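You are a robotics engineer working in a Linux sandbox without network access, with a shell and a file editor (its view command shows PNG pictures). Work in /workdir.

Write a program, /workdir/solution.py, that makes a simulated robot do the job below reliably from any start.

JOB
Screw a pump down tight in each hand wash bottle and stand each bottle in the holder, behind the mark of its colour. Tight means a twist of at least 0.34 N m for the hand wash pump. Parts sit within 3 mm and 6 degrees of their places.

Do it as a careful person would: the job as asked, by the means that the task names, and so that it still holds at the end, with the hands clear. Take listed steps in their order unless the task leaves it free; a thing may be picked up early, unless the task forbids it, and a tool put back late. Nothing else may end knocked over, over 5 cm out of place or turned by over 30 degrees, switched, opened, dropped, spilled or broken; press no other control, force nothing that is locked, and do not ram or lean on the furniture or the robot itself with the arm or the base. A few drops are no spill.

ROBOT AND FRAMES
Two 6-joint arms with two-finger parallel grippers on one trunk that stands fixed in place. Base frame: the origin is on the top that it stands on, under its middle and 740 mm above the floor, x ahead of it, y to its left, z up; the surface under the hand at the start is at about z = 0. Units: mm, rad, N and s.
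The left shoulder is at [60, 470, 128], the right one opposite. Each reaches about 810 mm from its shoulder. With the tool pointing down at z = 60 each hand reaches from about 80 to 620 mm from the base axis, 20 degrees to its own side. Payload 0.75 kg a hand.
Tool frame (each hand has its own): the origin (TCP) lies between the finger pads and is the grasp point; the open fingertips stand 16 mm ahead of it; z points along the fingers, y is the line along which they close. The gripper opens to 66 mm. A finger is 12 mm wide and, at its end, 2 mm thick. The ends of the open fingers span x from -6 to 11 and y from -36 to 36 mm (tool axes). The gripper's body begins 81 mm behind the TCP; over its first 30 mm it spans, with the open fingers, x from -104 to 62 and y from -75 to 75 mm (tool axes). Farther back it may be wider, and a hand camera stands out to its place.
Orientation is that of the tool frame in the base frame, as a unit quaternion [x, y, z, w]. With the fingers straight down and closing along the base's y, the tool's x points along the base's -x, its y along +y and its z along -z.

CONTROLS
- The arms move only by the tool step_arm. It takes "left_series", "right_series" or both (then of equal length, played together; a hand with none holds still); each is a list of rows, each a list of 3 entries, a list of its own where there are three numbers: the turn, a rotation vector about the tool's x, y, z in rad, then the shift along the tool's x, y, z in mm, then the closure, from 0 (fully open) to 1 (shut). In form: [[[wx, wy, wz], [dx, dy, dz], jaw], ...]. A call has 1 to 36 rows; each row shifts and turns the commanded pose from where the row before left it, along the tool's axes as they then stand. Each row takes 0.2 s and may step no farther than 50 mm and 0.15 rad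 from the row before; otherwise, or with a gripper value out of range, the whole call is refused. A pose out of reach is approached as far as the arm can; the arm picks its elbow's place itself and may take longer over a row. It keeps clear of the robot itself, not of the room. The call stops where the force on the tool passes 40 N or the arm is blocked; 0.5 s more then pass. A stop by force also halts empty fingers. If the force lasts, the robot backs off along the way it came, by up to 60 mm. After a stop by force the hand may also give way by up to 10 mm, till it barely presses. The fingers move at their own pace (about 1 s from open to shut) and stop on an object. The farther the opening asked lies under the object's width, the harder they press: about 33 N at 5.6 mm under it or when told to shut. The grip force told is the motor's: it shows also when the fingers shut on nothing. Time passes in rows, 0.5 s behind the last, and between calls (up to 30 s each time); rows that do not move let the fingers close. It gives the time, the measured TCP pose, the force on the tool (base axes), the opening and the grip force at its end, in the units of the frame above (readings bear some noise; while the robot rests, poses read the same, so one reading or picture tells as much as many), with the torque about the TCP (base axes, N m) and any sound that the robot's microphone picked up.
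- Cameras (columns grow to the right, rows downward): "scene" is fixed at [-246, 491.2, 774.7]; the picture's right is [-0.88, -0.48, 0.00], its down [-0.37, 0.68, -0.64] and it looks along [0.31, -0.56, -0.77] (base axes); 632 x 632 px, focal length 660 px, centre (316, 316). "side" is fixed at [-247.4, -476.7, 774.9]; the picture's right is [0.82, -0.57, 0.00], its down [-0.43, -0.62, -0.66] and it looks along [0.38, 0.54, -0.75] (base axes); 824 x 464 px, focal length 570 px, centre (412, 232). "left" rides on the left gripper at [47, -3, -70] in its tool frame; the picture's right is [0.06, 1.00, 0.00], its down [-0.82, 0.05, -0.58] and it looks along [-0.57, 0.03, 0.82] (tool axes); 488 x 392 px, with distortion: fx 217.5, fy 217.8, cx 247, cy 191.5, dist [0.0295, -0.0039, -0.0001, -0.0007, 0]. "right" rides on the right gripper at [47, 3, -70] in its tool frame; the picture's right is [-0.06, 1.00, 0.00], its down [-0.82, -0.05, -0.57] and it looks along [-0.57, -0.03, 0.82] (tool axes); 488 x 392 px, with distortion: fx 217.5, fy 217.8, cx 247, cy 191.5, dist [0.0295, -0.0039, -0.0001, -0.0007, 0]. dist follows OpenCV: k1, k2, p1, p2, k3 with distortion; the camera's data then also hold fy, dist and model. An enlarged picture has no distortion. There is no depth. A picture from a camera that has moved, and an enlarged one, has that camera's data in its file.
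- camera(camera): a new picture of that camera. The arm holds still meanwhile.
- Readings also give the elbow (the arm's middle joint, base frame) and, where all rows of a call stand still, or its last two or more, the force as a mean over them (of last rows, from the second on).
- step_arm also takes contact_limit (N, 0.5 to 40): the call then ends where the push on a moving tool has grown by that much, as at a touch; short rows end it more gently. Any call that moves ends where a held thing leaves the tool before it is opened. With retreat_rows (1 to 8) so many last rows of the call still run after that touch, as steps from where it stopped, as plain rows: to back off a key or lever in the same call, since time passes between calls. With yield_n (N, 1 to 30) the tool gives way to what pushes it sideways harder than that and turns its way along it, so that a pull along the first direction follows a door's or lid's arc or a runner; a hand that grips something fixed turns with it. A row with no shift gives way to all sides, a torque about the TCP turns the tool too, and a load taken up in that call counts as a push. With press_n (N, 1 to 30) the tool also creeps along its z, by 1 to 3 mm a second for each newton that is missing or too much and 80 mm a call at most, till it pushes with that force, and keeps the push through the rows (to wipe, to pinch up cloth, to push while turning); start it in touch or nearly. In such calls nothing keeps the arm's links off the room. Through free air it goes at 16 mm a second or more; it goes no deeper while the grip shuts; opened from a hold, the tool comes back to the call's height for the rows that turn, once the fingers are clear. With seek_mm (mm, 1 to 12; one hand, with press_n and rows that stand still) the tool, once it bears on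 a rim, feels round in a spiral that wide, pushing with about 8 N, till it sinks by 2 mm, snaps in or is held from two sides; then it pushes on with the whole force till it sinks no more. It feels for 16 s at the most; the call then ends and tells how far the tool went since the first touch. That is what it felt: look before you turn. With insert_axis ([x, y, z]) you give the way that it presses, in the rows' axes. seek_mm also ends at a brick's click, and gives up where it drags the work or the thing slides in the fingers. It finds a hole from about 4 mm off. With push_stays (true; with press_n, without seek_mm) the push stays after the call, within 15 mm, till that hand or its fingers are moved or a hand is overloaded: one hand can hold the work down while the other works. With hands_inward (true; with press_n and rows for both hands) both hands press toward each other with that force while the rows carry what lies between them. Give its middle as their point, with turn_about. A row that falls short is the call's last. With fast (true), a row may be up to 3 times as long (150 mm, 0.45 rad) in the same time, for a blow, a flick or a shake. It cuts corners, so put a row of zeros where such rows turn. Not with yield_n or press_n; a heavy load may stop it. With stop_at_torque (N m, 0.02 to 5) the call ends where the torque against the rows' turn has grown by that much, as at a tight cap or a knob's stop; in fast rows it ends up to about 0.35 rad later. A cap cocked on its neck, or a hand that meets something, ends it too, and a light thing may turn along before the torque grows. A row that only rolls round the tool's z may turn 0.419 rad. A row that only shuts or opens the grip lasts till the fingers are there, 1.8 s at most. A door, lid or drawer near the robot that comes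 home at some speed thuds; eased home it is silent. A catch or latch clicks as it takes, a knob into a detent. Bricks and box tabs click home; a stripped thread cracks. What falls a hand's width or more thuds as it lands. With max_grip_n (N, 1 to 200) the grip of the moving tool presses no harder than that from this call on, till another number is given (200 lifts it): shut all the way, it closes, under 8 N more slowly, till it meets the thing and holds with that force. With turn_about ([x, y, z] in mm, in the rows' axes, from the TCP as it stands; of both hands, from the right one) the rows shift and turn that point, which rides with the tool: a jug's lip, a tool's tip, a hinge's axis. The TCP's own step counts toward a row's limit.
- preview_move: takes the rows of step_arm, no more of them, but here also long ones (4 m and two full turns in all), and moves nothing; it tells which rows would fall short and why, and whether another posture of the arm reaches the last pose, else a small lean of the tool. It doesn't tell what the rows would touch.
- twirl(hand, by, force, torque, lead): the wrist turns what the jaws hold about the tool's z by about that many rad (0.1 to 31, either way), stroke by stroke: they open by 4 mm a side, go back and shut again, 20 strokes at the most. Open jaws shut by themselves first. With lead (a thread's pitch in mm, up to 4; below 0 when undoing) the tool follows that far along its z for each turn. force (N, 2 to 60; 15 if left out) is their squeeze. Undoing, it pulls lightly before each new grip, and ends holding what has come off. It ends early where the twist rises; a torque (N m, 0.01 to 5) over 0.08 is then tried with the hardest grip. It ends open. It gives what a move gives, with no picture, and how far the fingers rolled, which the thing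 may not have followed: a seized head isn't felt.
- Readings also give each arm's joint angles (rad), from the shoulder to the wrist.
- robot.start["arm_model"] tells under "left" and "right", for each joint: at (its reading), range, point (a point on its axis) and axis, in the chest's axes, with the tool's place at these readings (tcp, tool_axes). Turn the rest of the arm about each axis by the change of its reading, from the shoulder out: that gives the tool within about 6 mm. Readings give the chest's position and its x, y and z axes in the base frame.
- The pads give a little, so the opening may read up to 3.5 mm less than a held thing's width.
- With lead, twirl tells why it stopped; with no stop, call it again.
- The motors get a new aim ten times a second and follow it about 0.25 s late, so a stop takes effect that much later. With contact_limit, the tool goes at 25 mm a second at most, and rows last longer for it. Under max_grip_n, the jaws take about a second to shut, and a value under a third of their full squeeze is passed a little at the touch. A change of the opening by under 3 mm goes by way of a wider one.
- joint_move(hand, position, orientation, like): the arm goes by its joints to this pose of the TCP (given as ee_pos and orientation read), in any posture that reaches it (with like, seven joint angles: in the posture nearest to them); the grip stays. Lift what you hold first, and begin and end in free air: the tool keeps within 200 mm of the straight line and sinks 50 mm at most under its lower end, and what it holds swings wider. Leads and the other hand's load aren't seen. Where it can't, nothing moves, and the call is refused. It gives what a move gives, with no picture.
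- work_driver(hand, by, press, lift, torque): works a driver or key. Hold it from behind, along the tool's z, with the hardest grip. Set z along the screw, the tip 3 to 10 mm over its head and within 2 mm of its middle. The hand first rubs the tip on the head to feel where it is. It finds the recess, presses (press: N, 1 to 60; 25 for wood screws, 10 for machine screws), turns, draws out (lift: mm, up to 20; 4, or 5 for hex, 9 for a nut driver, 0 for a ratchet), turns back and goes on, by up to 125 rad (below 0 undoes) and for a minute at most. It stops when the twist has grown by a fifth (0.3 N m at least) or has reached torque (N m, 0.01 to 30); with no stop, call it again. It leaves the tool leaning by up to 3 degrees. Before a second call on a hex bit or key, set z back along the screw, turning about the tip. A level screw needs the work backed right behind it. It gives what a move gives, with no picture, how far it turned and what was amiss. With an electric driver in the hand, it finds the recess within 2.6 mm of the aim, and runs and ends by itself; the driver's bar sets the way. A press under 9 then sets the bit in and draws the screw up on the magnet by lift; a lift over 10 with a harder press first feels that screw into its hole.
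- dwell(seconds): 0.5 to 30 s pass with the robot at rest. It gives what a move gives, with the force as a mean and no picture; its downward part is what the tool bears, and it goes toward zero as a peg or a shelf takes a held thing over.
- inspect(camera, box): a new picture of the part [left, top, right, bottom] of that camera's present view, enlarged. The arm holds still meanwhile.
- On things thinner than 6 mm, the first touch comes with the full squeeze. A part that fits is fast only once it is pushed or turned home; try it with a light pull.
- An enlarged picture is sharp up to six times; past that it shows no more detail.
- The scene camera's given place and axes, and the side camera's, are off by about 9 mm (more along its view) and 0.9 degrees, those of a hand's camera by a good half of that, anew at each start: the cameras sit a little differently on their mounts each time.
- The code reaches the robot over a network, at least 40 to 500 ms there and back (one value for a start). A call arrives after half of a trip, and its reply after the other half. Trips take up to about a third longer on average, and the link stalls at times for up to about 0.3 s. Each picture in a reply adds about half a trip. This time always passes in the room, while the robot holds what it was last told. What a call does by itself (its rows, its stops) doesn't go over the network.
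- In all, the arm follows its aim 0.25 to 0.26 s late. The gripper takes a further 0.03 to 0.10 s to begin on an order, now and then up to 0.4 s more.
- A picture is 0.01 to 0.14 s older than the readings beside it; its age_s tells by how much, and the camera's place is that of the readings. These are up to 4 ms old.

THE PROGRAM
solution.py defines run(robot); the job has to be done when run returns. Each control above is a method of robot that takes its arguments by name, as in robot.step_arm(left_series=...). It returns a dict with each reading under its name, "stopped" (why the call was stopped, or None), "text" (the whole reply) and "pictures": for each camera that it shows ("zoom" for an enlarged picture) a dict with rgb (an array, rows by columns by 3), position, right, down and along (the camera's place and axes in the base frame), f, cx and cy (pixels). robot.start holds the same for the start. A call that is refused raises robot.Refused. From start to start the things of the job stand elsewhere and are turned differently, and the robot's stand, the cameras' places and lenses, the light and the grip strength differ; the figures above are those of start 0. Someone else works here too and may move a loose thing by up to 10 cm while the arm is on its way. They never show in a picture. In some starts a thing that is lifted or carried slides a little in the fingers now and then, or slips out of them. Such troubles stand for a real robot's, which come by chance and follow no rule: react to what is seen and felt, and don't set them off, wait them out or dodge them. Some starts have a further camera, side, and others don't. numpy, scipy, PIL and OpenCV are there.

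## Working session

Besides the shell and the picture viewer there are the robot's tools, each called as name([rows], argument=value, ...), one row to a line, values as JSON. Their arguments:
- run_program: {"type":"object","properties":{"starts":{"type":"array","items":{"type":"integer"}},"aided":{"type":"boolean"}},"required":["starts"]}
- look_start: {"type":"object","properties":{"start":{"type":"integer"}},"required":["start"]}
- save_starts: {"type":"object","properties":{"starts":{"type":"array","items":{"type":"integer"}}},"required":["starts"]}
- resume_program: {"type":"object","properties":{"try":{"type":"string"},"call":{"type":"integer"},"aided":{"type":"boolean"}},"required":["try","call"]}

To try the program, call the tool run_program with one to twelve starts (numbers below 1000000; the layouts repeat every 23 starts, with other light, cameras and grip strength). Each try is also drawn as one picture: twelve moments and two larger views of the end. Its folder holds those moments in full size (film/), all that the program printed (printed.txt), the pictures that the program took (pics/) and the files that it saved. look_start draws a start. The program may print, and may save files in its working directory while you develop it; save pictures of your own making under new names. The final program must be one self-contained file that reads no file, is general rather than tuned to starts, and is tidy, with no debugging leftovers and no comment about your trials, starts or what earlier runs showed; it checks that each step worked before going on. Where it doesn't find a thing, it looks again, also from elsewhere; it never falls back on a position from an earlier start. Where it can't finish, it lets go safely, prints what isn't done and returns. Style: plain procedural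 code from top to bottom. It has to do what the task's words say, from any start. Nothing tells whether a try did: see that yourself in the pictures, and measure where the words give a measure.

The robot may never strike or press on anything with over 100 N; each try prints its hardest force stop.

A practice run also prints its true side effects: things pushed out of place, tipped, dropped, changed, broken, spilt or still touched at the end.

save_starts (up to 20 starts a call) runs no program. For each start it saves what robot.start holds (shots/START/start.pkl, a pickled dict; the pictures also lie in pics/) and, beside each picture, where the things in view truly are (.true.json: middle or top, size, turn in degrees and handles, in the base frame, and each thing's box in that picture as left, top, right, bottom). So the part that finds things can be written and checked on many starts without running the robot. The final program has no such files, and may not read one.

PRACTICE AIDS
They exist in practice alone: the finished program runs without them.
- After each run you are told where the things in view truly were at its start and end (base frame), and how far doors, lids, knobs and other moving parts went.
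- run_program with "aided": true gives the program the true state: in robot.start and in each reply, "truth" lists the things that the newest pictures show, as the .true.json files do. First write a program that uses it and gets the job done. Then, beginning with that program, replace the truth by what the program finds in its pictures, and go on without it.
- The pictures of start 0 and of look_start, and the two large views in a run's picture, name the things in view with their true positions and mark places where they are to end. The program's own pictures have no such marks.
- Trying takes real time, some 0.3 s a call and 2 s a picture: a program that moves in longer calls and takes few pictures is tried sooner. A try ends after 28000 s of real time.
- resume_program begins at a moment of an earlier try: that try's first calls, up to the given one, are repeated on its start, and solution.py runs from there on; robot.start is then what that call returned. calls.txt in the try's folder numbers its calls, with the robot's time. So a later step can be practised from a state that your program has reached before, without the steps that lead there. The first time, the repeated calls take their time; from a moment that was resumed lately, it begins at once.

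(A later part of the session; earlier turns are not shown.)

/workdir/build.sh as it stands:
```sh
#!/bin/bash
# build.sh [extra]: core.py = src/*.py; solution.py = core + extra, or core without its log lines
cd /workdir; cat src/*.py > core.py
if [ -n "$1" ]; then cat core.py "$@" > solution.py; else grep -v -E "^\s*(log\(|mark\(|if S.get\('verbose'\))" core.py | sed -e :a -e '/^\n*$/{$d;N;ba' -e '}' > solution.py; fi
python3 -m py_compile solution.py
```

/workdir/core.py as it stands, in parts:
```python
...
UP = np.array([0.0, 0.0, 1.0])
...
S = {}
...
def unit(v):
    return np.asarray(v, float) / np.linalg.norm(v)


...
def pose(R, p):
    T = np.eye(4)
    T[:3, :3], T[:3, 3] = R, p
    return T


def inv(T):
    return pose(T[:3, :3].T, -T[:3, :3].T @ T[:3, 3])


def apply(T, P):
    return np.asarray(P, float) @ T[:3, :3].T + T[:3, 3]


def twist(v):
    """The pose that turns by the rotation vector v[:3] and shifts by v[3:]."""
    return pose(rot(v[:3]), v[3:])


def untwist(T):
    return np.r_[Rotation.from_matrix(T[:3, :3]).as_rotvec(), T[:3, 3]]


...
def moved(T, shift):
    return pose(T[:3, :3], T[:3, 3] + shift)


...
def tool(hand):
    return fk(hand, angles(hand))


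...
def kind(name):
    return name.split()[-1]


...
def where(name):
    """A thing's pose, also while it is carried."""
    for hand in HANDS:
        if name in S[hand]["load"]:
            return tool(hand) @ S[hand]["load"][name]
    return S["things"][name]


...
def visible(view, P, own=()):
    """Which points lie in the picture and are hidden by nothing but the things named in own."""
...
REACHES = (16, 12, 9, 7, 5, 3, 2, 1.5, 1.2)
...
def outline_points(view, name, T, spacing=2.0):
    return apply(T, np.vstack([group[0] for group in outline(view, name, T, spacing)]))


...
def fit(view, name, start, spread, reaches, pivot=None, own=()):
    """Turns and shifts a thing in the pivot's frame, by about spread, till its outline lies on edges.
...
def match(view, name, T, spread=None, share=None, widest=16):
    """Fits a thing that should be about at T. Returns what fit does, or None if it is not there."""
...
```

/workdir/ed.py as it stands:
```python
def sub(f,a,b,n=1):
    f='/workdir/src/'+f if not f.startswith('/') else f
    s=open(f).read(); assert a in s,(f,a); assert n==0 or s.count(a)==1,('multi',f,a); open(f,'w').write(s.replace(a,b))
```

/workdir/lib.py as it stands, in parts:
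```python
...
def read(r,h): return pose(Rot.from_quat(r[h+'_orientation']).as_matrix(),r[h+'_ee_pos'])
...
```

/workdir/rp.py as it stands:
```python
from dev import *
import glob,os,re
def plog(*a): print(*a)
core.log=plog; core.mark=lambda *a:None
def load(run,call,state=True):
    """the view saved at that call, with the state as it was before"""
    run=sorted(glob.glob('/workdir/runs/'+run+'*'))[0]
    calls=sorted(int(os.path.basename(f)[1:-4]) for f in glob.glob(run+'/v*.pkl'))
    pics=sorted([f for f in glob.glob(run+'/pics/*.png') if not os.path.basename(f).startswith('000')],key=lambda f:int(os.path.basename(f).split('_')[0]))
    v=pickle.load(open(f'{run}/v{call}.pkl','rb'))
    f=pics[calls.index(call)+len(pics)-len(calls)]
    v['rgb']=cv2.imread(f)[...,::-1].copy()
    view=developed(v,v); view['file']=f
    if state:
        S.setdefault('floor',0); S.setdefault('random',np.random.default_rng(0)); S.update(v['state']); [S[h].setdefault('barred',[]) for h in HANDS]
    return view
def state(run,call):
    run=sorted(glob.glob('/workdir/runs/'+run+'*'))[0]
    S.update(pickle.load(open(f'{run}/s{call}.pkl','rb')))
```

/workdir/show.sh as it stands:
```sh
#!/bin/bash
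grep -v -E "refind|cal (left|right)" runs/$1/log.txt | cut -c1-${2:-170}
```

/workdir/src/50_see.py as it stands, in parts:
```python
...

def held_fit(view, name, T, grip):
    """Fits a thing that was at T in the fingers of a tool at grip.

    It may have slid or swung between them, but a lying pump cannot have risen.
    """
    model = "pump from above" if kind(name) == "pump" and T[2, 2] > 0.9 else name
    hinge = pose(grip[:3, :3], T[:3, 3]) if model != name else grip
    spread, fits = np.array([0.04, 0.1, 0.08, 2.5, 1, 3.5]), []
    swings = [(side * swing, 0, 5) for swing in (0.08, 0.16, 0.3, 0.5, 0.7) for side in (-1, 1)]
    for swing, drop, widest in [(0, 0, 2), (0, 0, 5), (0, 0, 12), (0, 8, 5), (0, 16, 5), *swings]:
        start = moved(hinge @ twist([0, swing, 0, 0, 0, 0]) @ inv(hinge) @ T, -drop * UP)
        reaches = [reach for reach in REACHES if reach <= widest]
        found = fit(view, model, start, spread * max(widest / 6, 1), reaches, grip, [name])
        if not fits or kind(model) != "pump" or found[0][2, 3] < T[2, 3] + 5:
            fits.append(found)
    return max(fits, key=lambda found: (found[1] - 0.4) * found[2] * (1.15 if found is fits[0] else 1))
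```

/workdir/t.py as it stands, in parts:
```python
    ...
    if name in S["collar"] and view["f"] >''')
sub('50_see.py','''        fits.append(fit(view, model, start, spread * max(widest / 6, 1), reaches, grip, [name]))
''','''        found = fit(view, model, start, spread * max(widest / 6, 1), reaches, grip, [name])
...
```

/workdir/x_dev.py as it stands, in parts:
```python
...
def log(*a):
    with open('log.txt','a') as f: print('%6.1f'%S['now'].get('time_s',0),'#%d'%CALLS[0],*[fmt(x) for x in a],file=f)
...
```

View /workdir/v/p.png

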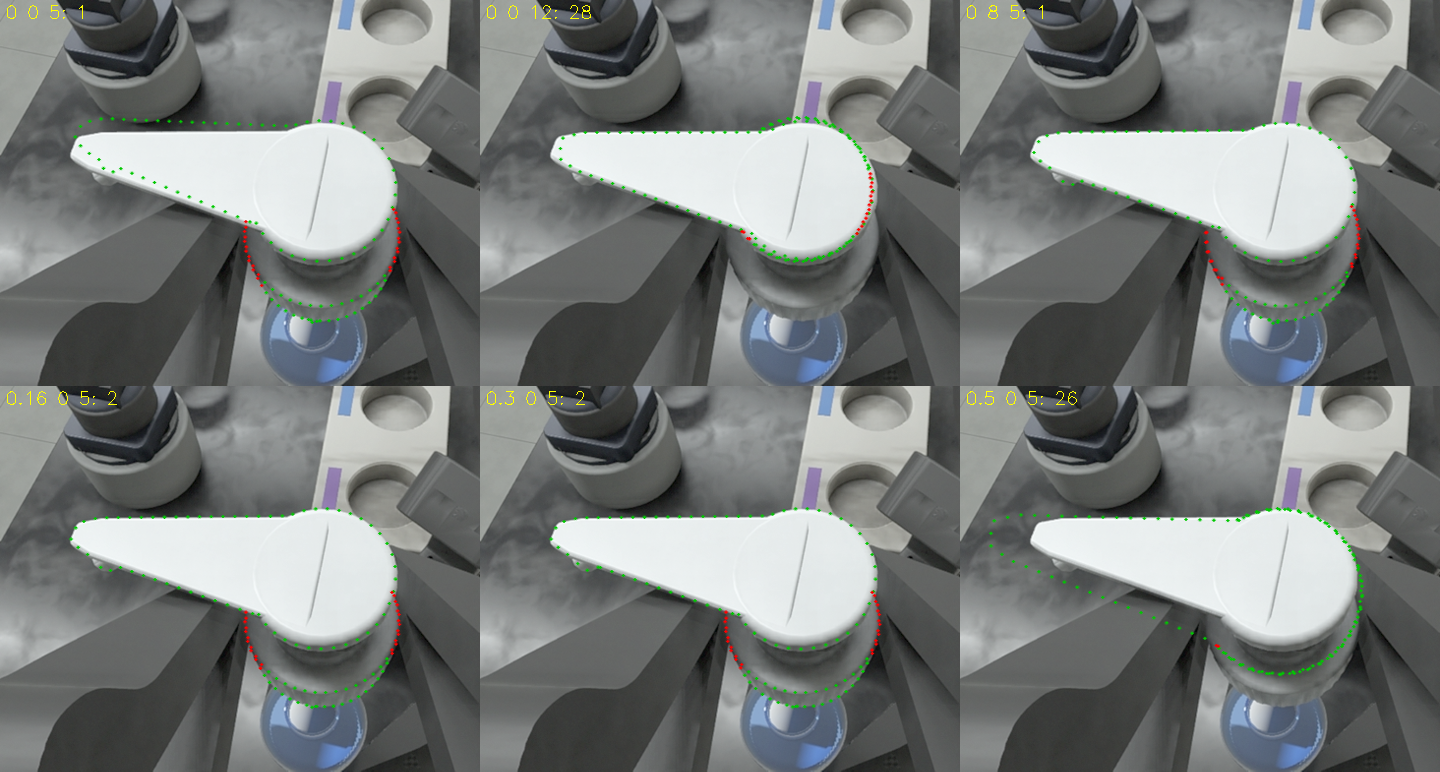

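```bash
cd /workdir && export OPENBLAS_NUM_THREADS=1; nproc; for r in 038 039 040 041 042; do echo $r $(ls runs/${r}_*/pics/*.png 2>/dev/null | wc -l) $(ls runs/${r}_*/v*.pkl 2>/dev/null| wc -l); done; ./show.sh 042_start46005 220 | grep -E "SHIFT|in hand|Trouble|STOP|gripped|let go" | grep -B4 -A3 -E "STOP" | cut -c1-200; df -h /workdir | tail -1
```

```text
2
038 1541 0
039 1480 0
040 1543 1495
041 1573 1525
042 1647 1599
 245.9 #93 in hand first pump [ 0.43  0.03  0.03 -0.02 -0.03  0.05] [ 252.56 -271.03   33.45] 1.00 149 F [-1.5 -2.  -1. ] M [-0.03  0.08  0.  ] w 30.10 29.80
 264.2 #100 SHIFT blue bottle right [  40. -255.    0.] 18.00 True [  1.13   2.73  -0.11   0.     0.   114.95]
 289.5 #114 gripped [ 0.   -0.    0.   -0.64  0.79  0.16] F [-0.69  2.25  1.59] M [ 0.03 -0.02 -0.06] w 23.80 29.10
 291.9 #116 in hand blue bottle [-0.3  -0.44 -0.46  1.2   0.47  5.58] [  16.92 -135.49   10.37] 0.98 96 F [-1.1  0.2 -4.6] M [ 0.05  0.   -0.08] w 23.80 28.80
 294.8 #118    STOP stopped in row 12 (right hand): the held thing left the tool; the commanded pose is now the measured one
 298.1 #118 Trouble: the right arm was stopped on its way: stopped in row 12 (right hand): the held thing left the tool; the commanded pose is now the measured one @ work>fit_pump>shift>carry>run_legs
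 311.9 #122 MARK let go cpu 23 {'leaflet': [439.3, -7.5, -0.6], 'holder': [173.9, -55.2, 0.2], 'blue bottle': [41.5, -253.4, 0.0], 'purple bottle': [18.6, 100.1, -0.1], 'first pump': [250.3, -268.5, 1
 351.4 #145 SHIFT purple bottle left [160. 150.   0.] 18.00 True [  1.91   2.49   0.     0.     0.   114.94]
 374.8 #159 gripped [-0.   -0.   -0.    0.3   0.46  0.22] F [-0.17  1.67  0.32] M [0.06 0.03 0.  ] w 24.30 28.80
 377.2 #161 in hand purple bottle [ 0.17 -0.35 -0.4  -0.09  0.4   0.17] [ 20.62 100.5   17.78] 0.91 88 F [ 0.  -0.8 -4.7] M [-0.04  0.04  0.04] w 24.30 29.00
 377.2 #162    STOP stopped in row 8 (left hand): the held thing left the tool; the commanded pose is now the measured one
 380.5 #162 Trouble: the left arm was stopped on its way: stopped in row 8 (left hand): the held thing left the tool; the commanded pose is now the measured one @ work>fit_pump>shift>carry>run_legs
 391.4 #167 MARK let go cpu 28 {'leaflet': [439.6, -18.3, 0.6], 'holder': [175.0, -56.0, 0.1], 'blue bottle': [31.6, -202.1, -0.1], 'purple bottle': [85.8, 124.7, 0.0], 'first pump': [249.1, -267.8, 1
 431.3 #188 SHIFT blue bottle right [  25. -240.    0.] 18.00 True [  2.82   1.17  -0.28   0.     0.   114.94]
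/dev/vda        252G  7.5G   74G  10% /
```

```bash
cd /workdir && cat runs/04[012]_*/log.txt | grep "in hand" | python3 -c "
import sys,re
import numpy as np
n=0
for l in sys.stdin:
    v=np.array(re.search(r'\[(.*?)\]',l).group(1).split(),float); n+=1
    if np.abs(v[:3]).max()>3.5 or np.abs(v[3:]).max()>3: print(l[:140].rstrip())
print(n)"
```

```text
 576.5 #285 in hand purple bottle [ 0.15 -0.31 -0.55  1.32  0.05  4.98] [ 41.3  239.03  12.6 ] 0.97 98 F [-1.3 -3.2 -3. ] M [-0.08 -0.05  0.
 414.4 #243 in hand second pump [  0.03 -23.47   3.96  -0.2    0.4   -0.81] [  0.21 343.39  65.65] 0.78 45 F [-0.3  1.2 -2.5] M [-0.08 -0.01
 425.3 #246 in hand second pump [-0.32 -5.79  1.65  9.92 -0.36 -3.09] [  0.36 254.73  48.73] 0.85 60 F [ 1.   2.6 -0.4] M [ 0.01  0.03 -0.04
 195.6 #81 in hand second pump [ 2.16  0.12 -6.52  1.81 -1.71 -0.  ] [ 103.34 -330.91   35.58] 0.93 39 F [-0.6  0.3 -2.9] M [ 0.03 -0.05 -0.
 418.5 #241 in hand first pump [ 0.9  16.59 -2.3   1.   -0.91  0.3 ] [126.39 349.35  11.7 ] 0.69 46 F [-0.9 -1.5 -5.2] M [-0.29 -0.2   0.14]
 429.2 #244 in hand first pump [ 0.32  6.19  1.32 -3.56 -0.21  1.55] [321.76 330.71  24.17] 0.84 28 F [-3.8  0.9  0.7] M [ 0.03 -0.06 -0.01]
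 536.2 #319 in hand first pump [ 1.06 -3.74 -0.13  0.29 -0.02 -0.33] [188.84 242.01 149.74] 0.92 127 F [0.4 0.9 1.4] M [ 0.    0.01 -0.08] w
 484.1 #230 in hand second pump [ 1.37  6.59 -0.73  0.29 -1.5  -0.07] [122.12 353.46  25.65] 0.75 34 F [-1.6 -0.5 -5.1] M [-0.26 -0.18  0.11
 493.0 #233 in hand second pump [-0.57  4.32 -0.71 -1.02  0.37  0.44] [323.16 328.82  29.26] 0.98 32 F [-3.8  1.8 -1.2] M [-0.06 -0.06 -0.02
 595.6 #310 in hand second pump [ 3.04  3.75 -1.72 -1.15  0.33 -0.99] [ 36.8  166.39 229.96] 0.98 106 F [-0.3  2.4 -1.6] M [0.01 0.05 0.06]
 395.9 #236 in hand second pump [ 1.42 -0.58 -3.57  2.48 -2.26 -0.95] [  2.53 343.02  37.3 ] 0.95 42 F [-0.2  0.3 -3.1] M [-0.07 -0.04  0.02
 376.1 #161 in hand second pump [ 2.47  4.54 -2.95 -3.26  0.17  0.81] [ 163.28 -226.27  226.85] 0.91 98 F [3.2 1.4 0. ] M [ 0.   -0.13  0.01
 224.3 #94 in hand first pump [ 2.46 -0.46 -3.67  1.18 -2.66 -0.25] [  93.21 -315.63   36.42] 0.77 47 F [ 0.4 -0.3 -2.1] M [0.03 0.02 0.03]
 477.0 #250 in hand purple bottle [-0.06 -7.02 -1.78  5.95 -0.05 -0.03] [165.14 255.27  20.9 ] 0.95 99 F [-0.4  0.5 -4.3] M [-0.05 -0.03  0.
 350.9 #169 in hand second pump [ 2.77 27.79 -2.58 -1.92  0.45 13.94] [ 204.51 -186.36  223.16] 0.94 121 F [2.4 0.4 0.6] M [ 0.04  0.1  -0.0
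 291.9 #116 in hand blue bottle [-0.3  -0.44 -0.46  1.2   0.47  5.58] [  16.92 -135.49   10.37] 0.98 96 F [-1.1  0.2 -4.6] M [ 0.05  0.   -0
 194.2 #95 in hand second pump [ 1.46  1.05 -6.75  1.5  -1.7  -3.24] [ 103.8  -332.94   36.64] 0.97 45 F [-0.4 -0.5 -2.4] M [ 0.06 -0.05  0.
 240.3 #109 in hand blue bottle [ 0.45 -3.43 -0.43  3.11 -0.05 -1.33] [  69.93 -137.85   18.82] 0.95 85 F [-1.2  0.6 -4.7] M [ 0.06 -0.01  0
 612.0 #343 in hand first pump [ 1.74 -2.61 -0.58  5.39  0.21  1.63] [101.25 161.53 233.87] 0.99 146 F [ 1.6  0.1 -2.4] M [ 0.03  0.09 -0.01
866
```

```bash
cd /workdir && export OPENBLAS_NUM_THREADS=1; cat > h2.py <<'E'
from rp import *
cv2.setNumThreads(1)
part=int(sys.argv[1]); rng=np.random.default_rng(part); out=[]
def cands(view,name,T,grip):
    model = "pump from above" if kind(name) == "pump" and T[2, 2] > 0.9 else name
    hinge = pose(grip[:3, :3], T[:3, 3]) if model != name else grip
    spread, fits = np.array([0.04, 0.1, 0.08, 2.5, 1, 3.5]), []
    swings = [(side * swing, 0, 5) for swing in (0.08, 0.16, 0.3, 0.5, 0.7) for side in (-1, 1)]
    for swing, drop, widest in [(0, 0, 2), (0, 0, 5), (0, 0, 12), (0, 8, 5), (0, 16, 5), *swings]:
        start = moved(hinge @ twist([0, swing, 0, 0, 0, 0]) @ inv(hinge) @ T, -drop * UP)
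        reaches = [reach for reach in REACHES if reach <= widest]
        f = fit(view, model, start, spread * max(widest / 6, 1), reaches, grip, [name])
        P=outline_points(view,model,f[0]); P=P[visible(view,P,[name])]
        C=apply(inv(view['eye']),P); uv=C[:,:2]/C[:,2:]
        nd=(1/(cdist(uv,uv)*C[:,2:]<1.4).sum(1)).sum() if len(P) else 0
        fits.append((f[0],f[1],f[2],nd))
    return model,fits
jobs=[]
for d in sorted(glob.glob('runs/04[012]_*')):
    for l in open(d+'/log.txt'):
        m=re.match(r'\s*[\d.]+ #(\d+) in hand (\w+ \w+) \[(.*?)\] \[(.*?)\] ([\d.]+) (\d+)',l)
        if m: jobs.append((os.path.basename(d),int(m[1]),m[2],np.array(m[3].split(),float),np.array(m[4].split(),float),float(m[5]),int(m[6])))
jobs=[j for j in jobs if not (j[0]=='042_start46003' and j[1]>169)]
rng0=np.random.default_rng(0)
jobs=[j for j in jobs if (j[4][2]>190 and 'pump' in j[2]) or np.abs(j[3]).max()>3 or rng0.random()<.3]
print(len(jobs))
for run,c,name,d,p,share,n in jobs[part::2]:
    v=load(run,c); hand=v['camera']; T=where(name); grip=tool(hand)
    ref=grip@twist(d/[57,57,57,1,1,1])@inv(grip)@T
    if run=='042_start46003' and c==169: ref=grip@twist([.04,.03,-.046,0,0,0])@inv(grip)@T; ref[:3,3]=T[:3,3]+grip[:3,:3]@[-5.3,0,.4]
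    for k in range(3):
        if k==0: T0=T
        else:
            if np.abs(d).max()>3 and k>1: continue
            a=rng.uniform(0,2*np.pi); r=rng.uniform(4,9)
            T0=grip@twist([0,rng.normal(0,.06 if k==1 else .2),0,r*np.cos(a),0,r*np.sin(a)])@inv(grip)@ref
        S[hand]['load'][name]=inv(grip)@T0
        model,f=cands(v,name,T0,grip)
        out.append(dict(run=run,c=c,name=name,model=model,k=k,ref=ref,T=T0,grip=grip,fits=f,share=share,n=n))
    pickle.dump(out,open('h2_%d.pkl'%part,'wb'))
E
(timeout 560 python3 h2.py 0 & timeout 560 python3 h2.py 1; wait); python3 -c "
import pickle
print([len(pickle.load(open('/workdir/h2_%d.pkl'%i,'rb'))) for i in (0,1)])"
```

```text
358
358
[526, 523]
```

```bash
cd /workdir && export OPENBLAS_NUM_THREADS=1; cat > h3.py <<'E'
from rp import *
D=sum([pickle.load(open('h2_%d.pkl'%i,'rb')) for i in (0,1)],[])
def err(d,T):
    P=np.array([[0,0,0],[0,0,-99.]]) if 'pump' in d['name'] else np.array([[0,0,0],[0,0,110.]])
    return np.linalg.norm(apply(T,P)-apply(d['ref'],P),axis=1).max()
def cat(d): return 'upright' if d['model']!=d['name'] else 'bottle' if 'bottle' in d['name'] else 'tube' if d['n']<55 and apply(inv(d['ref']),d['grip'][:3,3])[2]<-36 else 'lying'
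def choose(d,dedupe,ks,kr,base=.4):
    best=None
    for i,(T,share,n,nd) in enumerate(d['fits']):
        if i and kind(d['model'])=='pump' and T[2,3]>=d['T'][2,3]+5: continue
        m=untwist(inv(d['grip'])@T@inv(d['T'])@d['grip'])
        s=(share-base)*(nd if dedupe else n)*(1.15 if i==0 else 1)-ks*np.linalg.norm(m[3:])-kr*np.linalg.norm(m[:3])
        if best is None or s>best[0]: best=(s,T,share)
    return best
if __name__=='__main__':
  for rule in [(0,0,0),(1,0,0),(1,.3,10),(1,.5,20),(0,.5,20),(1,.3,10,.6),(1,0,0,.6),(1,1,30)]:
    row=[]
    for c in ('upright','lying','tube','bottle'):
        for k in (0,1,2):
            R=[(err(d,b[1]),b[2]) for d in D if cat(d)==c and d['k']==k for b in [choose(d,*rule)]]
            R=np.array(R).reshape(-1,2); row.append('%d/%d/%d'%(((R[:,0]>6)&(R[:,1]>=.55)).sum(),(R[:,1]<.55).sum(),len(R)))
        row.append('|')
    print(rule,*row)
  print('oracle',[(c,sum(min(err(d,f[0]) for f in d['fits'])>6 for d in D if cat(d)==c)) for c in ('upright','lying','tube','bottle')])
E
python3 h3.py
```

```text
(0, 0, 0) 1/0/190 16/0/190 21/0/177 | 1/0/42 5/0/42 10/1/47 | 1/0/12 3/0/12 0/0/1 | 0/0/114 5/0/114 3/0/108 |
(1, 0, 0) 0/0/190 14/0/190 21/0/177 | 1/0/42 5/0/42 10/1/47 | 2/0/12 4/0/12 0/0/1 | 1/0/114 3/0/114 2/0/108 |
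(1, 0.3, 10) 0/0/190 14/0/190 21/0/177 | 1/0/42 5/0/42 10/1/47 | 2/0/12 5/0/12 0/0/1 | 1/0/114 3/0/114 4/0/108 |
(1, 0.5, 20) 0/0/190 14/0/190 22/0/177 | 1/0/42 5/0/42 10/1/47 | 2/0/12 5/0/12 0/0/1 | 1/0/114 3/0/114 4/0/108 |
(0, 0.5, 20) 0/0/190 15/0/190 22/0/177 | 1/0/42 5/0/42 10/1/47 | 2/0/12 4/0/12 0/0/1 | 0/0/114 5/0/114 4/0/108 |
(1, 0.3, 10, 0.6) 0/0/190 14/0/190 22/0/177 | 1/0/42 5/0/42 10/1/47 | 2/0/12 4/0/12 0/0/1 | 2/0/114 4/0/114 4/0/108 |
(1, 0, 0, 0.6) 0/0/190 15/0/190 21/0/177 | 1/0/42 5/0/42 10/1/47 | 2/0/12 3/0/12 0/0/1 | 1/0/114 4/0/114 1/0/108 |
(1, 1, 30) 0/0/190 14/0/190 23/0/177 | 1/0/42 5/0/42 11/1/47 | 2/0/12 4/0/12 0/0/1 | 1/0/114 3/0/114 4/0/108 |
oracle [('upright', np.int64(29)), ('lying', np.int64(4)), ('tube', np.int64(1)), ('bottle', np.int64(0))]
```

```bash
cd /workdir && export OPENBLAS_NUM_THREADS=1; cat > h4.py <<'E'
from h3 import *
for d in D:
    if cat(d)=='upright':
        b=choose(d,1,.3,10); e=err(d,b[1])
        if e>7:
            g=d['grip']; f=lambda T:np.r_[untwist(inv(g)@T@inv(d['ref'])@g)[:3]*57,g[:3,:3].T@(T-d['ref'])[:3,3]].round(1)
            print(d['run'][:3],d['run'][9:],d['c'],d['k'],'e %.0f'%e,'start',f(d['T'])[[1,3,5]],'got',f(b[1]),'sh %.2f ref %.2f %d'%(b[2],d['share'],d['n']),'oracle %.0f'%min(err(d,x[0]) for x in d['fits']))
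E
python3 h4.py
```

```text
040 23004 323 2 e 12 start [ 0.9  6.7 -1.4] got [ 0.1  5.4 -0.5  0.6  0.5  3.2] sh 0.90 ref 0.91 112 oracle 7
040 23005 159 2 e 21 start [2.9 4.2 3.8] got [ 1.1  7.7 -1.5  0.5 -0.5  7.6] sh 0.73 ref 0.94 140 oracle 7
040 23006 155 1 e 15 start [0.3 6.4 3.4] got [ 1.8  5.8  0.1  0.3 -0.5  5. ] sh 0.86 ref 0.99 115 oracle 7
040 23007 288 2 e 16 start [-18.3   0.4   5.6] got [ 1.1  6.4 -0.5  0.5  0.   5.7] sh 0.82 ref 0.95 103 oracle 13
040 4618 309 2 e 21 start [11.3  8.   0.8] got [ 1.7  8.1 -1.6  1.3 -0.1  7. ] sh 0.73 ref 0.89 133 oracle 8
041 23010 165 1 e 13 start [ 3.7 -2.2 -5. ] got [-1.  -5.3 -0.3 -0.3  0.5 -3.7] sh 0.84 ref 0.92 97 oracle 7
041 23010 165 2 e 37 start [ 1.2 -7.9 -3.3] got [ -1.6 -15.8   0.4  -1.    0.6 -10. ] sh 0.71 ref 0.92 97 oracle 9
041 23010 178 1 e 55 start [1.  4.4 7.3] got [ 1.1 24.7  0.4  5.5 -0.5 12. ] sh 0.96 ref 0.93 100 oracle 8
041 23010 359 2 e 15 start [3.8 1.9 4.1] got [ 1.5  5.8 -0.8  0.3  0.   5.2] sh 0.86 ref 0.98 114 oracle 15
042 23022 266 2 e 8 start [-6.8  4.5  7.4] got [-0.7  3.3 -0.6  0.4  0.7  1.8] sh 0.89 ref 0.97 110 oracle 8
042 46004 293 2 e 11 start [-0.2 -2.3  6.8] got [ 0.3  4.6 -0.2  0.3  0.3  3.1] sh 0.88 ref 0.92 112 oracle 7
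042 46006 182 1 e 17 start [-0.5 -5.3 -6.7] got [ 3.8  6.5  0.2  0.3 -0.6  6.1] sh 0.81 ref 0.93 111 oracle 9
042 46006 182 2 e 17 start [-21.5  -7.8   2.6] got [ 4.1  6.3  0.1  0.3 -0.7  6.3] sh 0.86 ref 0.93 111 oracle 8
042 46012 104 1 e 48 start [1.  7.5 3.5] got [ 0.8 21.6 -1.1  4.3  1.  10.9] sh 0.96 ref 0.96 110 oracle 11
040 23007 290 1 e 17 start [3.3 6.5 1.1] got [ 1.3  7.1 -0.7  1.  -0.1  5.2] sh 0.86 ref 0.97 104 oracle 6
040 23008 162 1 e 18 start [6.4 0.6 4.4] got [ 2.1  7.2 -0.4  0.3 -0.3  6.2] sh 0.83 ref 0.91 113 oracle 13
041 23004 320 2 e 15 start [-15.7  -3.3  -5.6] got [ 0.6  6.3 -0.4  0.6  0.3  4.2] sh 0.85 ref 0.88 114 oracle 11
041 23009 168 1 e 18 start [3.6 7.4 2.3] got [ 1.6  7.3 -0.   0.6 -0.1  5.6] sh 0.84 ref 0.96 127 oracle 6
041 23010 174 1 e 11 start [2.  4.6 5.3] got [ 1.7  4.1  0.9  0.1 -0.9  3.3] sh 0.82 ref 0.93 98 oracle 8
041 23010 174 2 e 10 start [-12.9   4.    4.5] got [ 1.4  4.2  0.7  0.4 -0.8  2.9] sh 0.81 ref 0.93 98 oracle 8
041 23014 302 1 e 15 start [ 4.2 -1.8  6.9] got [ 1.8  6.2  0.1  0.4 -0.2  4.6] sh 0.87 ref 0.97 104 oracle 14
041 23014 302 2 e 12 start [-8.8  0.1  4.4] got [ 1.   5.1 -0.4  0.5  0.1  3.7] sh 0.88 ref 0.97 104 oracle 12
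041 23015 309 2 e 8 start [-20.6  -8.5  -7.6] got [-3.5 -2.6 -1.4 -0.2  0.8 -1.1] sh 0.78 ref 0.91 114 oracle 8
041 23016 154 2 e 8 start [-12.1  -3.1  -4.9] got [ 0.4 -4.6  0.2 -0.3 -0.1 -0.4] sh 0.80 ref 0.88 146 oracle 4
041 23019 315 1 e 16 start [-2.   2.   6.8] got [-0.1  6.9 -0.1  0.4  0.7  5. ] sh 0.82 ref 0.96 118 oracle 5
042 23000 134 2 e 29 start [-9.9 -6.2 -7.1] got [ -1.  -12.4   1.3  -0.4  -0.5  -8. ] sh 0.75 ref 0.97 122 oracle 9
042 23012 117 1 e 17 start [3.3 5.1 2.8] got [ 2.7  6.4 -0.5  0.5 -0.9  6.6] sh 0.82 ref 0.94 129 oracle 6
042 46004 286 2 e 10 start [ 4.7 -1.2  7.5] got [ 0.7  4.2 -0.1  0.2  0.1  3.2] sh 0.89 ref 0.91 114 oracle 1
042 46006 188 1 e 20 start [7.6 2.5 5.2] got [ 2.   7.8 -0.3  0.6 -0.5  6.4] sh 0.80 ref 0.97 118 oracle 12
042 46006 188 2 e 19 start [-4.  -8.9 -1.1] got [ 4.1  7.   0.4  0.2 -0.6  6.4] sh 0.82 ref 0.97 118 oracle 12
042 46008 151 2 e 16 start [10.4  2.9  8.4] got [ 4.5  5.6  0.4 -0.2 -0.9  6.3] sh 0.82 ref 0.93 129 oracle 6
042 46012 261 2 e 16 start [-22.   -4.4   4.6] got [1.5 6.9 0.1 0.6 0.  4.8] sh 0.85 ref 0.98 114 oracle 4
```

```bash
cd /workdir && export OPENBLAS_NUM_THREADS=1; cat > h5.py <<'E'
from h3 import *
cv2.setNumThreads(1)
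def separate(view,name,T,own):
    P = outline_points(view, name, T)
    C = apply(inv(view["eye"]), P[visible(view, P, own)])
    rays = C[:, :2] / C[:, 2:]
    return (1 / (cdist(rays, rays) * C[:, 2:] < 1.4).sum(1)).sum()
def held2(view,name,T,grip,rounds=3):
    model = "pump from above" if kind(name) == "pump" and T[2, 2] > 0.9 else name
    spread = np.array([0.04, 0.1, 0.08, 2.5, 1, 3.5])
    slides = [(0, 5 * (np.cos(a) * grip[:3, 0] + np.sin(a) * grip[:3, 2]), 3) for a in np.arange(8) * np.pi / 4]
    swings = [(side * swing, 0, 5) for swing in (0.08, 0.16, 0.3, 0.5, 0.7) for side in (-1, 1)]
    guesses = [(0, 0, 2), (0, 0, 5), (0, 0, 12), (0, -8 * UP, 5), (0, -16 * UP, 5), *slides, *swings]
    best, top, centre = None, -np.inf, T
    for r in range(rounds):
        hinge = pose(grip[:3, :3], centre[:3, 3]) if model != name else grip
        for swing, shift, widest in guesses:
            start = moved(hinge @ twist([0, swing, 0, 0, 0, 0]) @ inv(hinge) @ centre, shift)
            reaches = [reach for reach in REACHES if reach <= widest]
            found = fit(view, model, start, spread * max(widest / 6, 1), reaches, grip, [name])
            if best and kind(model) == "pump" and found[0][2, 3] > T[2, 3] + 5: continue
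            merit = (found[1] - 0.4) * separate(view, model, found[0], [name]) * (1 if best else 1.15)
            if merit > top: best, top = found, merit
        if np.abs(untwist(inv(best[0]) @ centre) * [40,40,40,1,1,1]).max() < 2: break
        centre = best[0]
    return best
if __name__=='__main__':
  part=int(sys.argv[1]); out=[]; key=None; t=time.process_time()
  for i,d in enumerate(D):
    if (i*2//len(D))!=part: continue
    if key!=(d['run'],d['c']): v=load(d['run'],d['c']); key=(d['run'],d['c'])
    S[v['camera']]['load'][d['name']]=inv(d['grip'])@d['T']
    f=(core.held_fit if len(sys.argv)>2 else held2)(v,d['name'],d['T'],d['grip']); out.append((i,f[:3]))
  pickle.dump(out,open('h5_%d.pkl'%part,'wb')); print((time.process_time()-t)/len(out))
E
cat > h6.py <<'E'
from h3 import *
R=dict(sum([pickle.load(open('h5_%d.pkl'%i,'rb')) for i in (0,1)],[]))
row=[]
for c in ('upright','lying','tube','bottle'):
    for k in (0,1,2):
        E=np.array([(err(d,R[i][0]),R[i][1]) for i,d in enumerate(D) if cat(d)==c and d['k']==k]).reshape(-1,2)
        row.append('%d/%d/%d'%(((E[:,0]>6)&(E[:,1]>=.55)).sum(),(E[:,1]<.55).sum(),len(E)))
    row.append('|')
print(*row)
for i,d in enumerate(D):
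    b=R[i]; e=err(d,b[0])
    if e>(4 if d['k']==0 else 7):
        g=d['grip']; f=lambda T:np.r_[untwist(inv(g)@T@inv(d['ref'])@g)[:3]*57,g[:3,:3].T@(T-d['ref'])[:3,3]].round(1)
        print(cat(d),d['run'][:3],d['run'][9:],d['c'],d['k'],'e %.0f'%e,'start',f(d['T'])[[1,3,5]],'got',f(b[0]),'sh %.2f %d ref %.2f %d'%(b[1],b[2],d['share'],d['n']))
E
(timeout 570 python3 h5.py 0 & timeout 570 python3 h5.py 1; wait); python3 h6.py
```

```text
0.9275689513282442
0.9302344010457143
0/0/190 2/0/190 3/0/177 | 1/0/42 6/0/42 9/0/47 | 3/0/12 3/0/12 0/0/1 | 1/0/114 2/0/114 1/0/108 |
lying 040 23004 107 2 e 71 start [11.3  2.   8.2] got [ 3.4 32.   0.7  7.2  0.  16. ] sh 0.97 70 ref 1.00 83
tube 040 23004 243 0 e 35 start [23.5 -2.2 29.8] got [-1.4 25.3  1.2 -0.  -2.1 35.3] sh 0.80 51 ref 0.78 45
tube 040 23004 243 1 e 12 start [-2.  -2.4 -5.1] got [-0.8 -0.7  0.7  9.1 -1.4 -6.9] sh 0.80 57 ref 0.78 45
tube 040 23018 244 0 e 8 start [-6.2 -1.5 -7.8] got [-0.2 -2.1  0.5 -4.5 -0.2  4.8] sh 0.95 27 ref 0.84 28
tube 040 23018 244 1 e 7 start [ -2.3  -0.1 -10.1] got [-0.1 -1.9  0.4 -4.1 -0.3  4.3] sh 0.95 27 ref 0.84 28
lying 040 4618 299 2 e 54 start [-10.   -0.4   7.9] got [ 1.7 23.9 -0.3  4.   0.4 12.5] sh 0.88 68 ref 0.98 97
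lying 041 23004 325 2 e 9 start [-33.8  -8.3   3.1] got [ 2.  -4.9  0.1 -2.6  0.7  8.7] sh 0.58 95 ref 0.90 113
upright 041 23010 165 2 e 39 start [ 1.2 -7.9 -3.3] got [ -2.6 -16.3   0.2  -0.6   0.7 -11.2] sh 0.73 113 ref 0.92 97
upright 041 23010 178 1 e 57 start [1.  4.4 7.3] got [ 1.6 25.3  0.8  5.4 -0.8 12.8] sh 0.97 108 ref 0.93 100
upright 041 23013 127 0 e 5 start [ 2.9  0.3 -0.4] got [-0.   2.7  0.3  0.2  0.2 -0. ] sh 0.87 124 ref 0.90 138
lying 041 23013 228 2 e 11 start [21.4 -1.1  6.3] got [-1.   5.3 -0.5 -0.7  0.1  1.5] sh 0.87 144 ref 1.00 158
lying 041 23017 213 1 e 11 start [3.1 1.7 7.6] got [ 0.3  4.7 -0.5 -0.7  0.   3.1] sh 0.89 164 ref 1.00 163
lying 041 23017 213 2 e 8 start [-19.4  -2.1   7.9] got [ 0.8 -6.8  0.8 -1.1  0.3  4.1] sh 0.74 177 ref 1.00 163
lying 041 23017 277 2 e 80 start [0.4 2.2 5.2] got [ 0.7 36.  -1.4  9.1  1.6 16.8] sh 0.92 89 ref 1.00 90
bottle 042 46001 241 1 e 10 start [-1.   2.6 -2.2] got [-0.1 -7.7 -0.4 -9.9  0.2 -2.4] sh 0.94 88 ref 0.88 81
upright 042 46012 104 1 e 50 start [1.  7.5 3.5] got [ 0.9 22.4 -0.6  4.   1.1 11.9] sh 0.97 96 ref 0.96 110
lying 040 23002 135 2 e 63 start [-4.3  4.9  4.7] got [-1.2 28.4 -1.7  6.3 -0.4 14.3] sh 0.99 78 ref 0.96 79
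lying 040 23003 159 2 e 65 start [-5.7  2.3  7.5] got [ 2.1 28.5 -0.4  3.7  1.  16.6] sh 0.92 69 ref 1.00 103
lying 040 23004 246 0 e 16 start [  5.8 -12.5   9.9] got [  0.2   5.8  -0.8 -11.5   1.2  10.9] sh 0.82 56 ref 0.85 60
lying 040 23004 246 1 e 9 start [ 4.2 -7.5 -1.8] got [-0.5  3.3 -0.7 -1.2  0.4 -3.5] sh 0.85 63 ref 0.85 60
tube 040 23006 84 0 e 5 start [-3.3  0.3 -3.8] got [-0.4 -2.4 -1.8 -0.9  3.1 -3.4] sh 0.80 36 ref 0.84 34
tube 040 23018 241 0 e 17 start [-16.6 -11.  -19.7] got [ -2.   -9.9   1.5  -6.6  -1.1 -15.8] sh 0.83 32 ref 0.69 46
lying 040 23020 131 2 e 65 start [0.5 7.4 4.9] got [10.  26.5  3.3  2.2 -3.1 19.8] sh 0.90 75 ref 1.00 105
lying 040 23020 309 1 e 72 start [-8.4  6.6  4.1] got [ 2.1 32.3 -0.2  7.7  0.8 15.7] sh 0.95 72 ref 0.99 89
lying 041 23004 105 1 e 75 start [-0.6  5.1  3.8] got [ 0.8 33.9 -0.9  8.1  1.3 15.8] sh 0.93 82 ref 0.99 88
tube 041 23011 94 0 e 4 start [ 0.5 -1.2  0.7] got [ 0.3 -0.6 -0.  -2.9 -0.3  2.1] sh 0.78 47 ref 0.77 47
tube 041 23011 94 1 e 17 start [ 6.   1.9 14.8] got [-1.1  7.6 -4.3  0.3  6.8 16.1] sh 0.75 36 ref 0.77 47
bottle 041 23013 250 0 e 10 start [7.  7.7 3.6] got [ 0.3  7.5  0.9  8.4 -0.8  4.9] sh 0.88 80 ref 0.95 99
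lying 041 23017 215 1 e 10 start [3.  2.2 7.5] got [ 0.2  4.6 -0.4 -0.6  0.   2.1] sh 0.91 161 ref 1.00 162
lying 042 46003 167 1 e 68 start [-0.1  1.6  7.3] got [ 2.  30.7  0.7  7.1  0.2 14.8] sh 1.00 77 ref 0.99 84
upright 042 46004 286 2 e 10 start [ 4.7 -1.2  7.5] got [ 0.7  4.2 -0.1  0.2  0.1  3.2] sh 0.89 98 ref 0.91 114
bottle 042 46008 109 0 e 6 start [3.4 3.6 2.9] got [-0.5  3.5  0.7  4.8  0.6  3. ] sh 0.86 79 ref 0.95 85
upright 042 46008 151 2 e 16 start [10.4  2.9  8.4] got [ 5.2  5.3  0.6 -0.2 -1.   6.1] sh 0.84 112 ref 0.93 129
```

```bash
cd /workdir && export OPENBLAS_NUM_THREADS=1; python3 - <<'E'
s=open('h5.py').read()
s=s.replace("""        hinge = pose(grip[:3, :3], centre[:3, 3]) if model != name else grip
""","""        hinge = pose(grip[:3, :3], apply(centre, [0, 0, 26]) if r and kind(name) == "pump" else apply(grip, [0, 0, 6]))
""")
s=s.replace("""        if np.abs(untwist(inv(best[0]) @ centre) * [40,40,40,1,1,1]).max() < 2: break""","""        if np.abs(untwist(inv(best[0]) @ centre) * [40,40,40,1,1,1]).max() < 2: break""")
open('h5.py','w').write(s)
E
(timeout 570 python3 h5.py 0 & timeout 570 python3 h5.py 1; wait); python3 h6.py | grep -v "^tube"
```

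```text
0/0/190 2/0/190 3/0/177 | 1/0/42 6/0/42 9/0/47 | 3/0/12 3/0/12 0/0/1 | 1/0/114 2/0/114 1/0/108 |
lying 040 23004 107 2 e 71 start [11.3  2.   8.2] got [ 3.4 32.   0.7  7.2  0.  16. ] sh 0.97 70 ref 1.00 83
lying 040 4618 299 2 e 54 start [-10.   -0.4   7.9] got [ 1.7 23.9 -0.3  4.   0.4 12.5] sh 0.88 68 ref 0.98 97
lying 041 23004 325 2 e 9 start [-33.8  -8.3   3.1] got [ 2.  -4.9  0.1 -2.6  0.7  8.7] sh 0.58 95 ref 0.90 113
upright 041 23010 165 2 e 39 start [ 1.2 -7.9 -3.3] got [ -2.6 -16.3   0.2  -0.6   0.7 -11.2] sh 0.73 113 ref 0.92 97
upright 041 23010 178 1 e 57 start [1.  4.4 7.3] got [ 1.6 25.3  0.8  5.4 -0.8 12.8] sh 0.97 108 ref 0.93 100
upright 041 23013 127 0 e 5 start [ 2.9  0.3 -0.4] got [-0.   2.7  0.3  0.2  0.2 -0. ] sh 0.87 124 ref 0.90 138
lying 041 23013 228 2 e 11 start [21.4 -1.1  6.3] got [-1.   5.3 -0.5 -0.7  0.1  1.5] sh 0.87 144 ref 1.00 158
lying 041 23017 213 1 e 11 start [3.1 1.7 7.6] got [ 0.3  4.7 -0.5 -0.7  0.   3.1] sh 0.89 164 ref 1.00 163
lying 041 23017 213 2 e 8 start [-19.4  -2.1   7.9] got [ 0.8 -6.8  0.8 -1.1  0.3  4.1] sh 0.74 177 ref 1.00 163
lying 041 23017 277 2 e 80 start [0.4 2.2 5.2] got [ 0.7 36.  -1.4  9.1  1.6 16.8] sh 0.92 89 ref 1.00 90
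bottle 042 46001 241 1 e 10 start [-1.   2.6 -2.2] got [-0.1 -7.7 -0.4 -9.9  0.2 -2.4] sh 0.94 88 ref 0.88 81
upright 042 46012 104 1 e 50 start [1.  7.5 3.5] got [ 0.9 22.4 -0.6  4.   1.1 11.9] sh 0.97 96 ref 0.96 110
lying 040 23002 135 2 e 63 start [-4.3  4.9  4.7] got [-1.2 28.4 -1.7  6.3 -0.4 14.3] sh 0.99 78 ref 0.96 79
lying 040 23003 159 2 e 65 start [-5.7  2.3  7.5] got [ 2.1 28.5 -0.4  3.7  1.  16.6] sh 0.92 69 ref 1.00 103
lying 040 23004 246 0 e 16 start [  5.8 -12.5   9.9] got [  0.2   5.8  -0.8 -11.5   1.2  10.9] sh 0.82 56 ref 0.85 60
lying 040 23004 246 1 e 9 start [ 4.2 -7.5 -1.8] got [-0.5  3.3 -0.7 -1.2  0.4 -3.5] sh 0.85 63 ref 0.85 60
lying 040 23020 131 2 e 65 start [0.5 7.4 4.9] got [10.  26.5  3.3  2.2 -3.1 19.8] sh 0.90 75 ref 1.00 105
lying 040 23020 309 1 e 72 start [-8.4  6.6  4.1] got [ 2.1 32.3 -0.2  7.7  0.8 15.7] sh 0.95 72 ref 0.99 89
lying 041 23004 105 1 e 75 start [-0.6  5.1  3.8] got [ 0.8 33.9 -0.9  8.1  1.3 15.8] sh 0.93 82 ref 0.99 88
bottle 041 23013 250 0 e 10 start [7.  7.7 3.6] got [ 0.3  7.5  0.9  8.4 -0.8  4.9] sh 0.88 80 ref 0.95 99
lying 041 23017 215 1 e 10 start [3.  2.2 7.5] got [ 0.2  4.6 -0.4 -0.6  0.   2.1] sh 0.91 161 ref 1.00 162
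lying 042 46003 167 1 e 68 start [-0.1  1.6  7.3] got [ 2.  30.7  0.7  7.1  0.2 14.8] sh 1.00 77 ref 0.99 84
upright 042 46004 286 2 e 10 start [ 4.7 -1.2  7.5] got [ 0.7  4.2 -0.1  0.2  0.1  3.2] sh 0.89 98 ref 0.91 114
bottle 042 46008 109 0 e 6 start [3.4 3.6 2.9] got [-0.5  3.5  0.7  4.8  0.6  3. ] sh 0.86 79 ref 0.95 85
upright 042 46008 151 2 e 16 start [10.4  2.9  8.4] got [ 5.2  5.3  0.6 -0.2 -1.   6.1] sh 0.84 112 ref 0.93 129
```

```bash
cd /workdir && export OPENBLAS_NUM_THREADS=1; cat > h7.py <<'E'
from h5 import *
R=dict(sum([pickle.load(open('h5_%d.pkl'%i,'rb')) for i in (0,1)],[]))
hard=[i for i,d in enumerate(D) if err(d,R[i][0])>7 and cat(d) in ('upright','lying') and d['k']]
t=time.process_time()
for i in hard:
    d=D[i]; v=load(d['run'],d['c']); S[v['camera']]['load'][d['name']]=inv(d['grip'])@d['T']
    b=(core.held_fit if len(sys.argv)>1 else held2)(v,d['name'],d['T'],d['grip']); e=err(d,b[0]); g=d['grip']
    r=fit(v,d['model'],d['ref'],np.array([0.04, 0.1, 0.08, 2.5, 1, 3.5]),(2,1.5,1.2),g,[d['name']])
    f=lambda T:np.r_[untwist(inv(g)@T@inv(d['ref'])@g)[:3]*57,g[:3,:3].T@(T-d['ref'])[:3,3]].round(1)
    if e>6: print(cat(d),d['run'][:3],d['run'][9:],d['c'],d['k'],'e %.0f'%e,'start',f(d['T'])[[1,3,5]],'got',f(b[0])[[1,3,5]],'z %.1f'%apply(inv(g),b[0][:3,3])[2],'sh %.2f %.0f ref %.2f %.0f'%(b[1],separate(v,d['model'],b[0],[d['name']]),r[1],separate(v,d['model'],r[0],[d['name']])))
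print(len(hard),(time.process_time()-t)/len(hard))
E
timeout 500 python3 h7.py
```

```text
lying 040 23004 107 2 e 71 start [11.3  2.   8.2] got [32.   7.2 16.1] z 21.9 sh 0.97 66 ref 1.00 75
lying 040 4618 299 2 e 87 start [-10.   -0.4   7.9] got [39.3  8.5 20.3] z 26.1 sh 0.90 70 ref 0.98 86
lying 041 23004 325 2 e 9 start [-33.8  -8.3   3.1] got [-3.4 -2.3  8.4] z 16.3 sh 0.62 79 ref 0.86 74
lying 041 23013 228 2 e 11 start [21.4 -1.1  6.3] got [ 5.3 -0.7  1.5] z 7.6 sh 0.87 124 ref 1.00 132
lying 041 23017 213 1 e 11 start [3.1 1.7 7.6] got [ 4.7 -0.7  3.1] z 9.8 sh 0.89 141 ref 1.00 143
lying 041 23017 213 2 e 8 start [-19.4  -2.1   7.9] got [-6.8 -1.1  4.1] z 10.8 sh 0.74 152 ref 1.00 143
lying 041 23017 277 2 e 80 start [0.4 2.2 5.2] got [36.2  9.1 17.2] z 22.7 sh 0.91 69 ref 1.00 80
lying 040 23002 135 2 e 63 start [-4.3  4.9  4.7] got [28.   6.3 14.6] z 19.8 sh 0.98 74 ref 0.97 73
lying 040 23003 159 2 e 65 start [-5.7  2.3  7.5] got [28.4  3.6 16.7] z 22.4 sh 0.91 65 ref 1.00 92
lying 040 23004 246 1 e 15 start [ 4.2 -7.5 -1.8] got [ 7.7 -3.6 -2.3] z -33.0 sh 0.88 60 ref 0.86 56
lying 040 23020 131 2 e 92 start [0.5 7.4 4.9] got [40.   6.8 25.3] z 31.4 sh 0.87 74 ref 1.00 93
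lying 040 23020 309 1 e 74 start [-8.4  6.6  4.1] got [33.1  7.7 16.5] z 22.5 sh 0.97 68 ref 0.99 79
lying 041 23004 105 1 e 75 start [-0.6  5.1  3.8] got [33.9  8.  16.5] z 22.7 sh 0.94 66 ref 0.99 79
lying 041 23017 215 1 e 11 start [3.  2.2 7.5] got [ 5.  -0.6  2. ] z 8.7 sh 0.91 139 ref 1.00 143
lying 042 46003 167 1 e 68 start [-0.1  1.6  7.3] got [30.5  7.  14.8] z 19.6 sh 1.00 69 ref 0.99 76
20 1.5956815163
```

```bash
cd /workdir && export OPENBLAS_NUM_THREADS=1; python3 - <<'E'
from ed import sub
s=open('/workdir/src/50_see.py').read()
old=s[s.index('def held_fit'):]
new='''def separate_points(view, name, T, own):
    """How many points of a thing's outline show in a view, with those that lie on one another counted once."""
    P = outline_points(view, name, T)
    C = apply(inv(view["eye"]), P[visible(view, P, own)])
    rays = C[:, :2] / C[:, 2:]
    return (1 / (cdist(rays, rays) * C[:, 2:] < 1.4).sum(1)).sum()


def held_fit(view, name, T, grip):
    """Fits a thing that was at T in the fingers of a tool at grip.

    It may have slid or swung, but its axis still runs between the pads, and a lying pump has not risen.
    """
    pump, pads = kind(name) == "pump", apply(grip, [0, 0, 6])
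    model = "pump from above" if pump and unit(apply(inv(T), view["eye"][:3, 3]))[2] > 0.85 else name
    spread = np.array([0.04, 0.1, 0.08, 2.5, 1, 3.5])
    guesses = [(0, 0, 2), (0, 0, 5), (0, 0, 12), (0, -8 * UP, 5), (0, -16 * UP, 5)]
    guesses += [(0, grip[:3, :3] @ [5 * np.cos(a), 0, 5 * np.sin(a)], 3) for a in np.arange(8) * np.pi / 4]
    guesses += [(side * swing, 0, 5) for swing in (0.08, 0.16, 0.3, 0.5, 0.7) for side in (-1, 1)]
    best, top, centre, hinge = None, -np.inf, T, pose(grip[:3, :3], pads)
    for _ in range(3):
        for swing, slid, widest in guesses:
            start = moved(hinge @ twist([0, swing, 0, 0, 0, 0]) @ inv(hinge) @ centre, slid)
            reaches = [reach for reach in REACHES if reach <= widest]
            found = fit(view, model, start, spread * max(widest / 6, 1), reaches, grip, [name])
            risen = pump and T[2, 2] < 0.9 and found[0][2, 3] > T[2, 3] + 5
            if best and (risen or np.hypot(*apply(inv(found[0]), pads)[:2]) > 11):
                continue
            merit = (found[1] - 0.4) * separate_points(view, model, found[0], [name]) * (1 if best else 1.15)
            if merit > top:
                best, top = found, merit
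        change, centre = untwist(inv(centre) @ best[0]), best[0]
        if np.abs(change / ([0.05] * 3 + [2] * 3)).max() < 1:
            break
        if pump:
            hinge = pose(grip[:3, :3], apply(centre, [0, 0, 26]))
    return best


'''
sub('50_see.py',old,new)
E
./build.sh x_dev.py; sed -i 's/    if e>6: print/    if e>5: print/' h7.py; timeout 500 python3 h7.py core; cp h5_0.pkl h5a_0.pkl; cp h5_1.pkl h5a_1.pkl; (nohup python3 h5.py 0 core > h50.out 2>&1 &); (nohup python3 h5.py 1 core > h51.out 2>&1 &)
```

```text
lying 040 23004 107 2 e 44 start [11.3  2.   8.2] got [19.6  3.4 10.6] z 16.4 sh 0.87 64 ref 1.00 75
lying 040 4618 299 2 e 53 start [-10.   -0.4   7.9] got [23.4  3.7 13.1] z 18.9 sh 0.88 66 ref 0.98 86
lying 041 23004 325 2 e 9 start [-33.8  -8.3   3.1] got [-3.4 -2.3  8.4] z 16.3 sh 0.62 79 ref 0.86 74
upright 041 23010 165 2 e 39 start [ 1.2 -7.9 -3.3] got [ -8.3 -30.6   9.4] z 15.0 sh 0.62 68 ref 0.92 89
lying 041 23013 228 2 e 11 start [21.4 -1.1  6.3] got [ 5.3 -0.7  1.5] z 7.6 sh 0.87 124 ref 1.00 132
lying 041 23017 213 1 e 11 start [3.1 1.7 7.6] got [ 4.7 -0.7  3.1] z 9.8 sh 0.89 141 ref 1.00 143
lying 041 23017 213 2 e 8 start [-19.4  -2.1   7.9] got [-6.8 -1.1  4.1] z 10.8 sh 0.74 152 ref 1.00 143
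lying 041 23017 277 2 e 47 start [0.4 2.2 5.2] got [20.4  3.5 12.1] z 17.6 sh 0.83 66 ref 1.00 80
lying 040 23002 135 2 e 40 start [-4.3  4.9  4.7] got [18.   3.2  9. ] z 14.1 sh 0.93 63 ref 0.97 73
lying 040 23003 159 2 e 22 start [-5.7  2.3  7.5] got [9.6 0.5 5.9] z 11.6 sh 0.74 79 ref 1.00 92
lying 040 23020 131 2 e 14 start [0.5 7.4 4.9] got [ 5.6 -0.   4.8] z 10.9 sh 0.78 84 ref 1.00 93
lying 040 23020 309 1 e 45 start [-8.4  6.6  4.1] got [19.8  3.7 10.6] z 16.6 sh 0.93 66 ref 0.99 79
lying 041 23004 105 1 e 45 start [-0.6  5.1  3.8] got [19.9  3.3 11.5] z 17.6 sh 0.85 66 ref 0.99 79
lying 041 23017 215 1 e 11 start [3.  2.2 7.5] got [ 5.  -0.6  2. ] z 8.7 sh 0.91 139 ref 1.00 143
lying 042 46003 167 1 e 50 start [-0.1  1.6  7.3] got [22.6  4.6 11.3] z 16.1 sh 0.93 63 ref 0.99 76
20 1.1976913355999999
```

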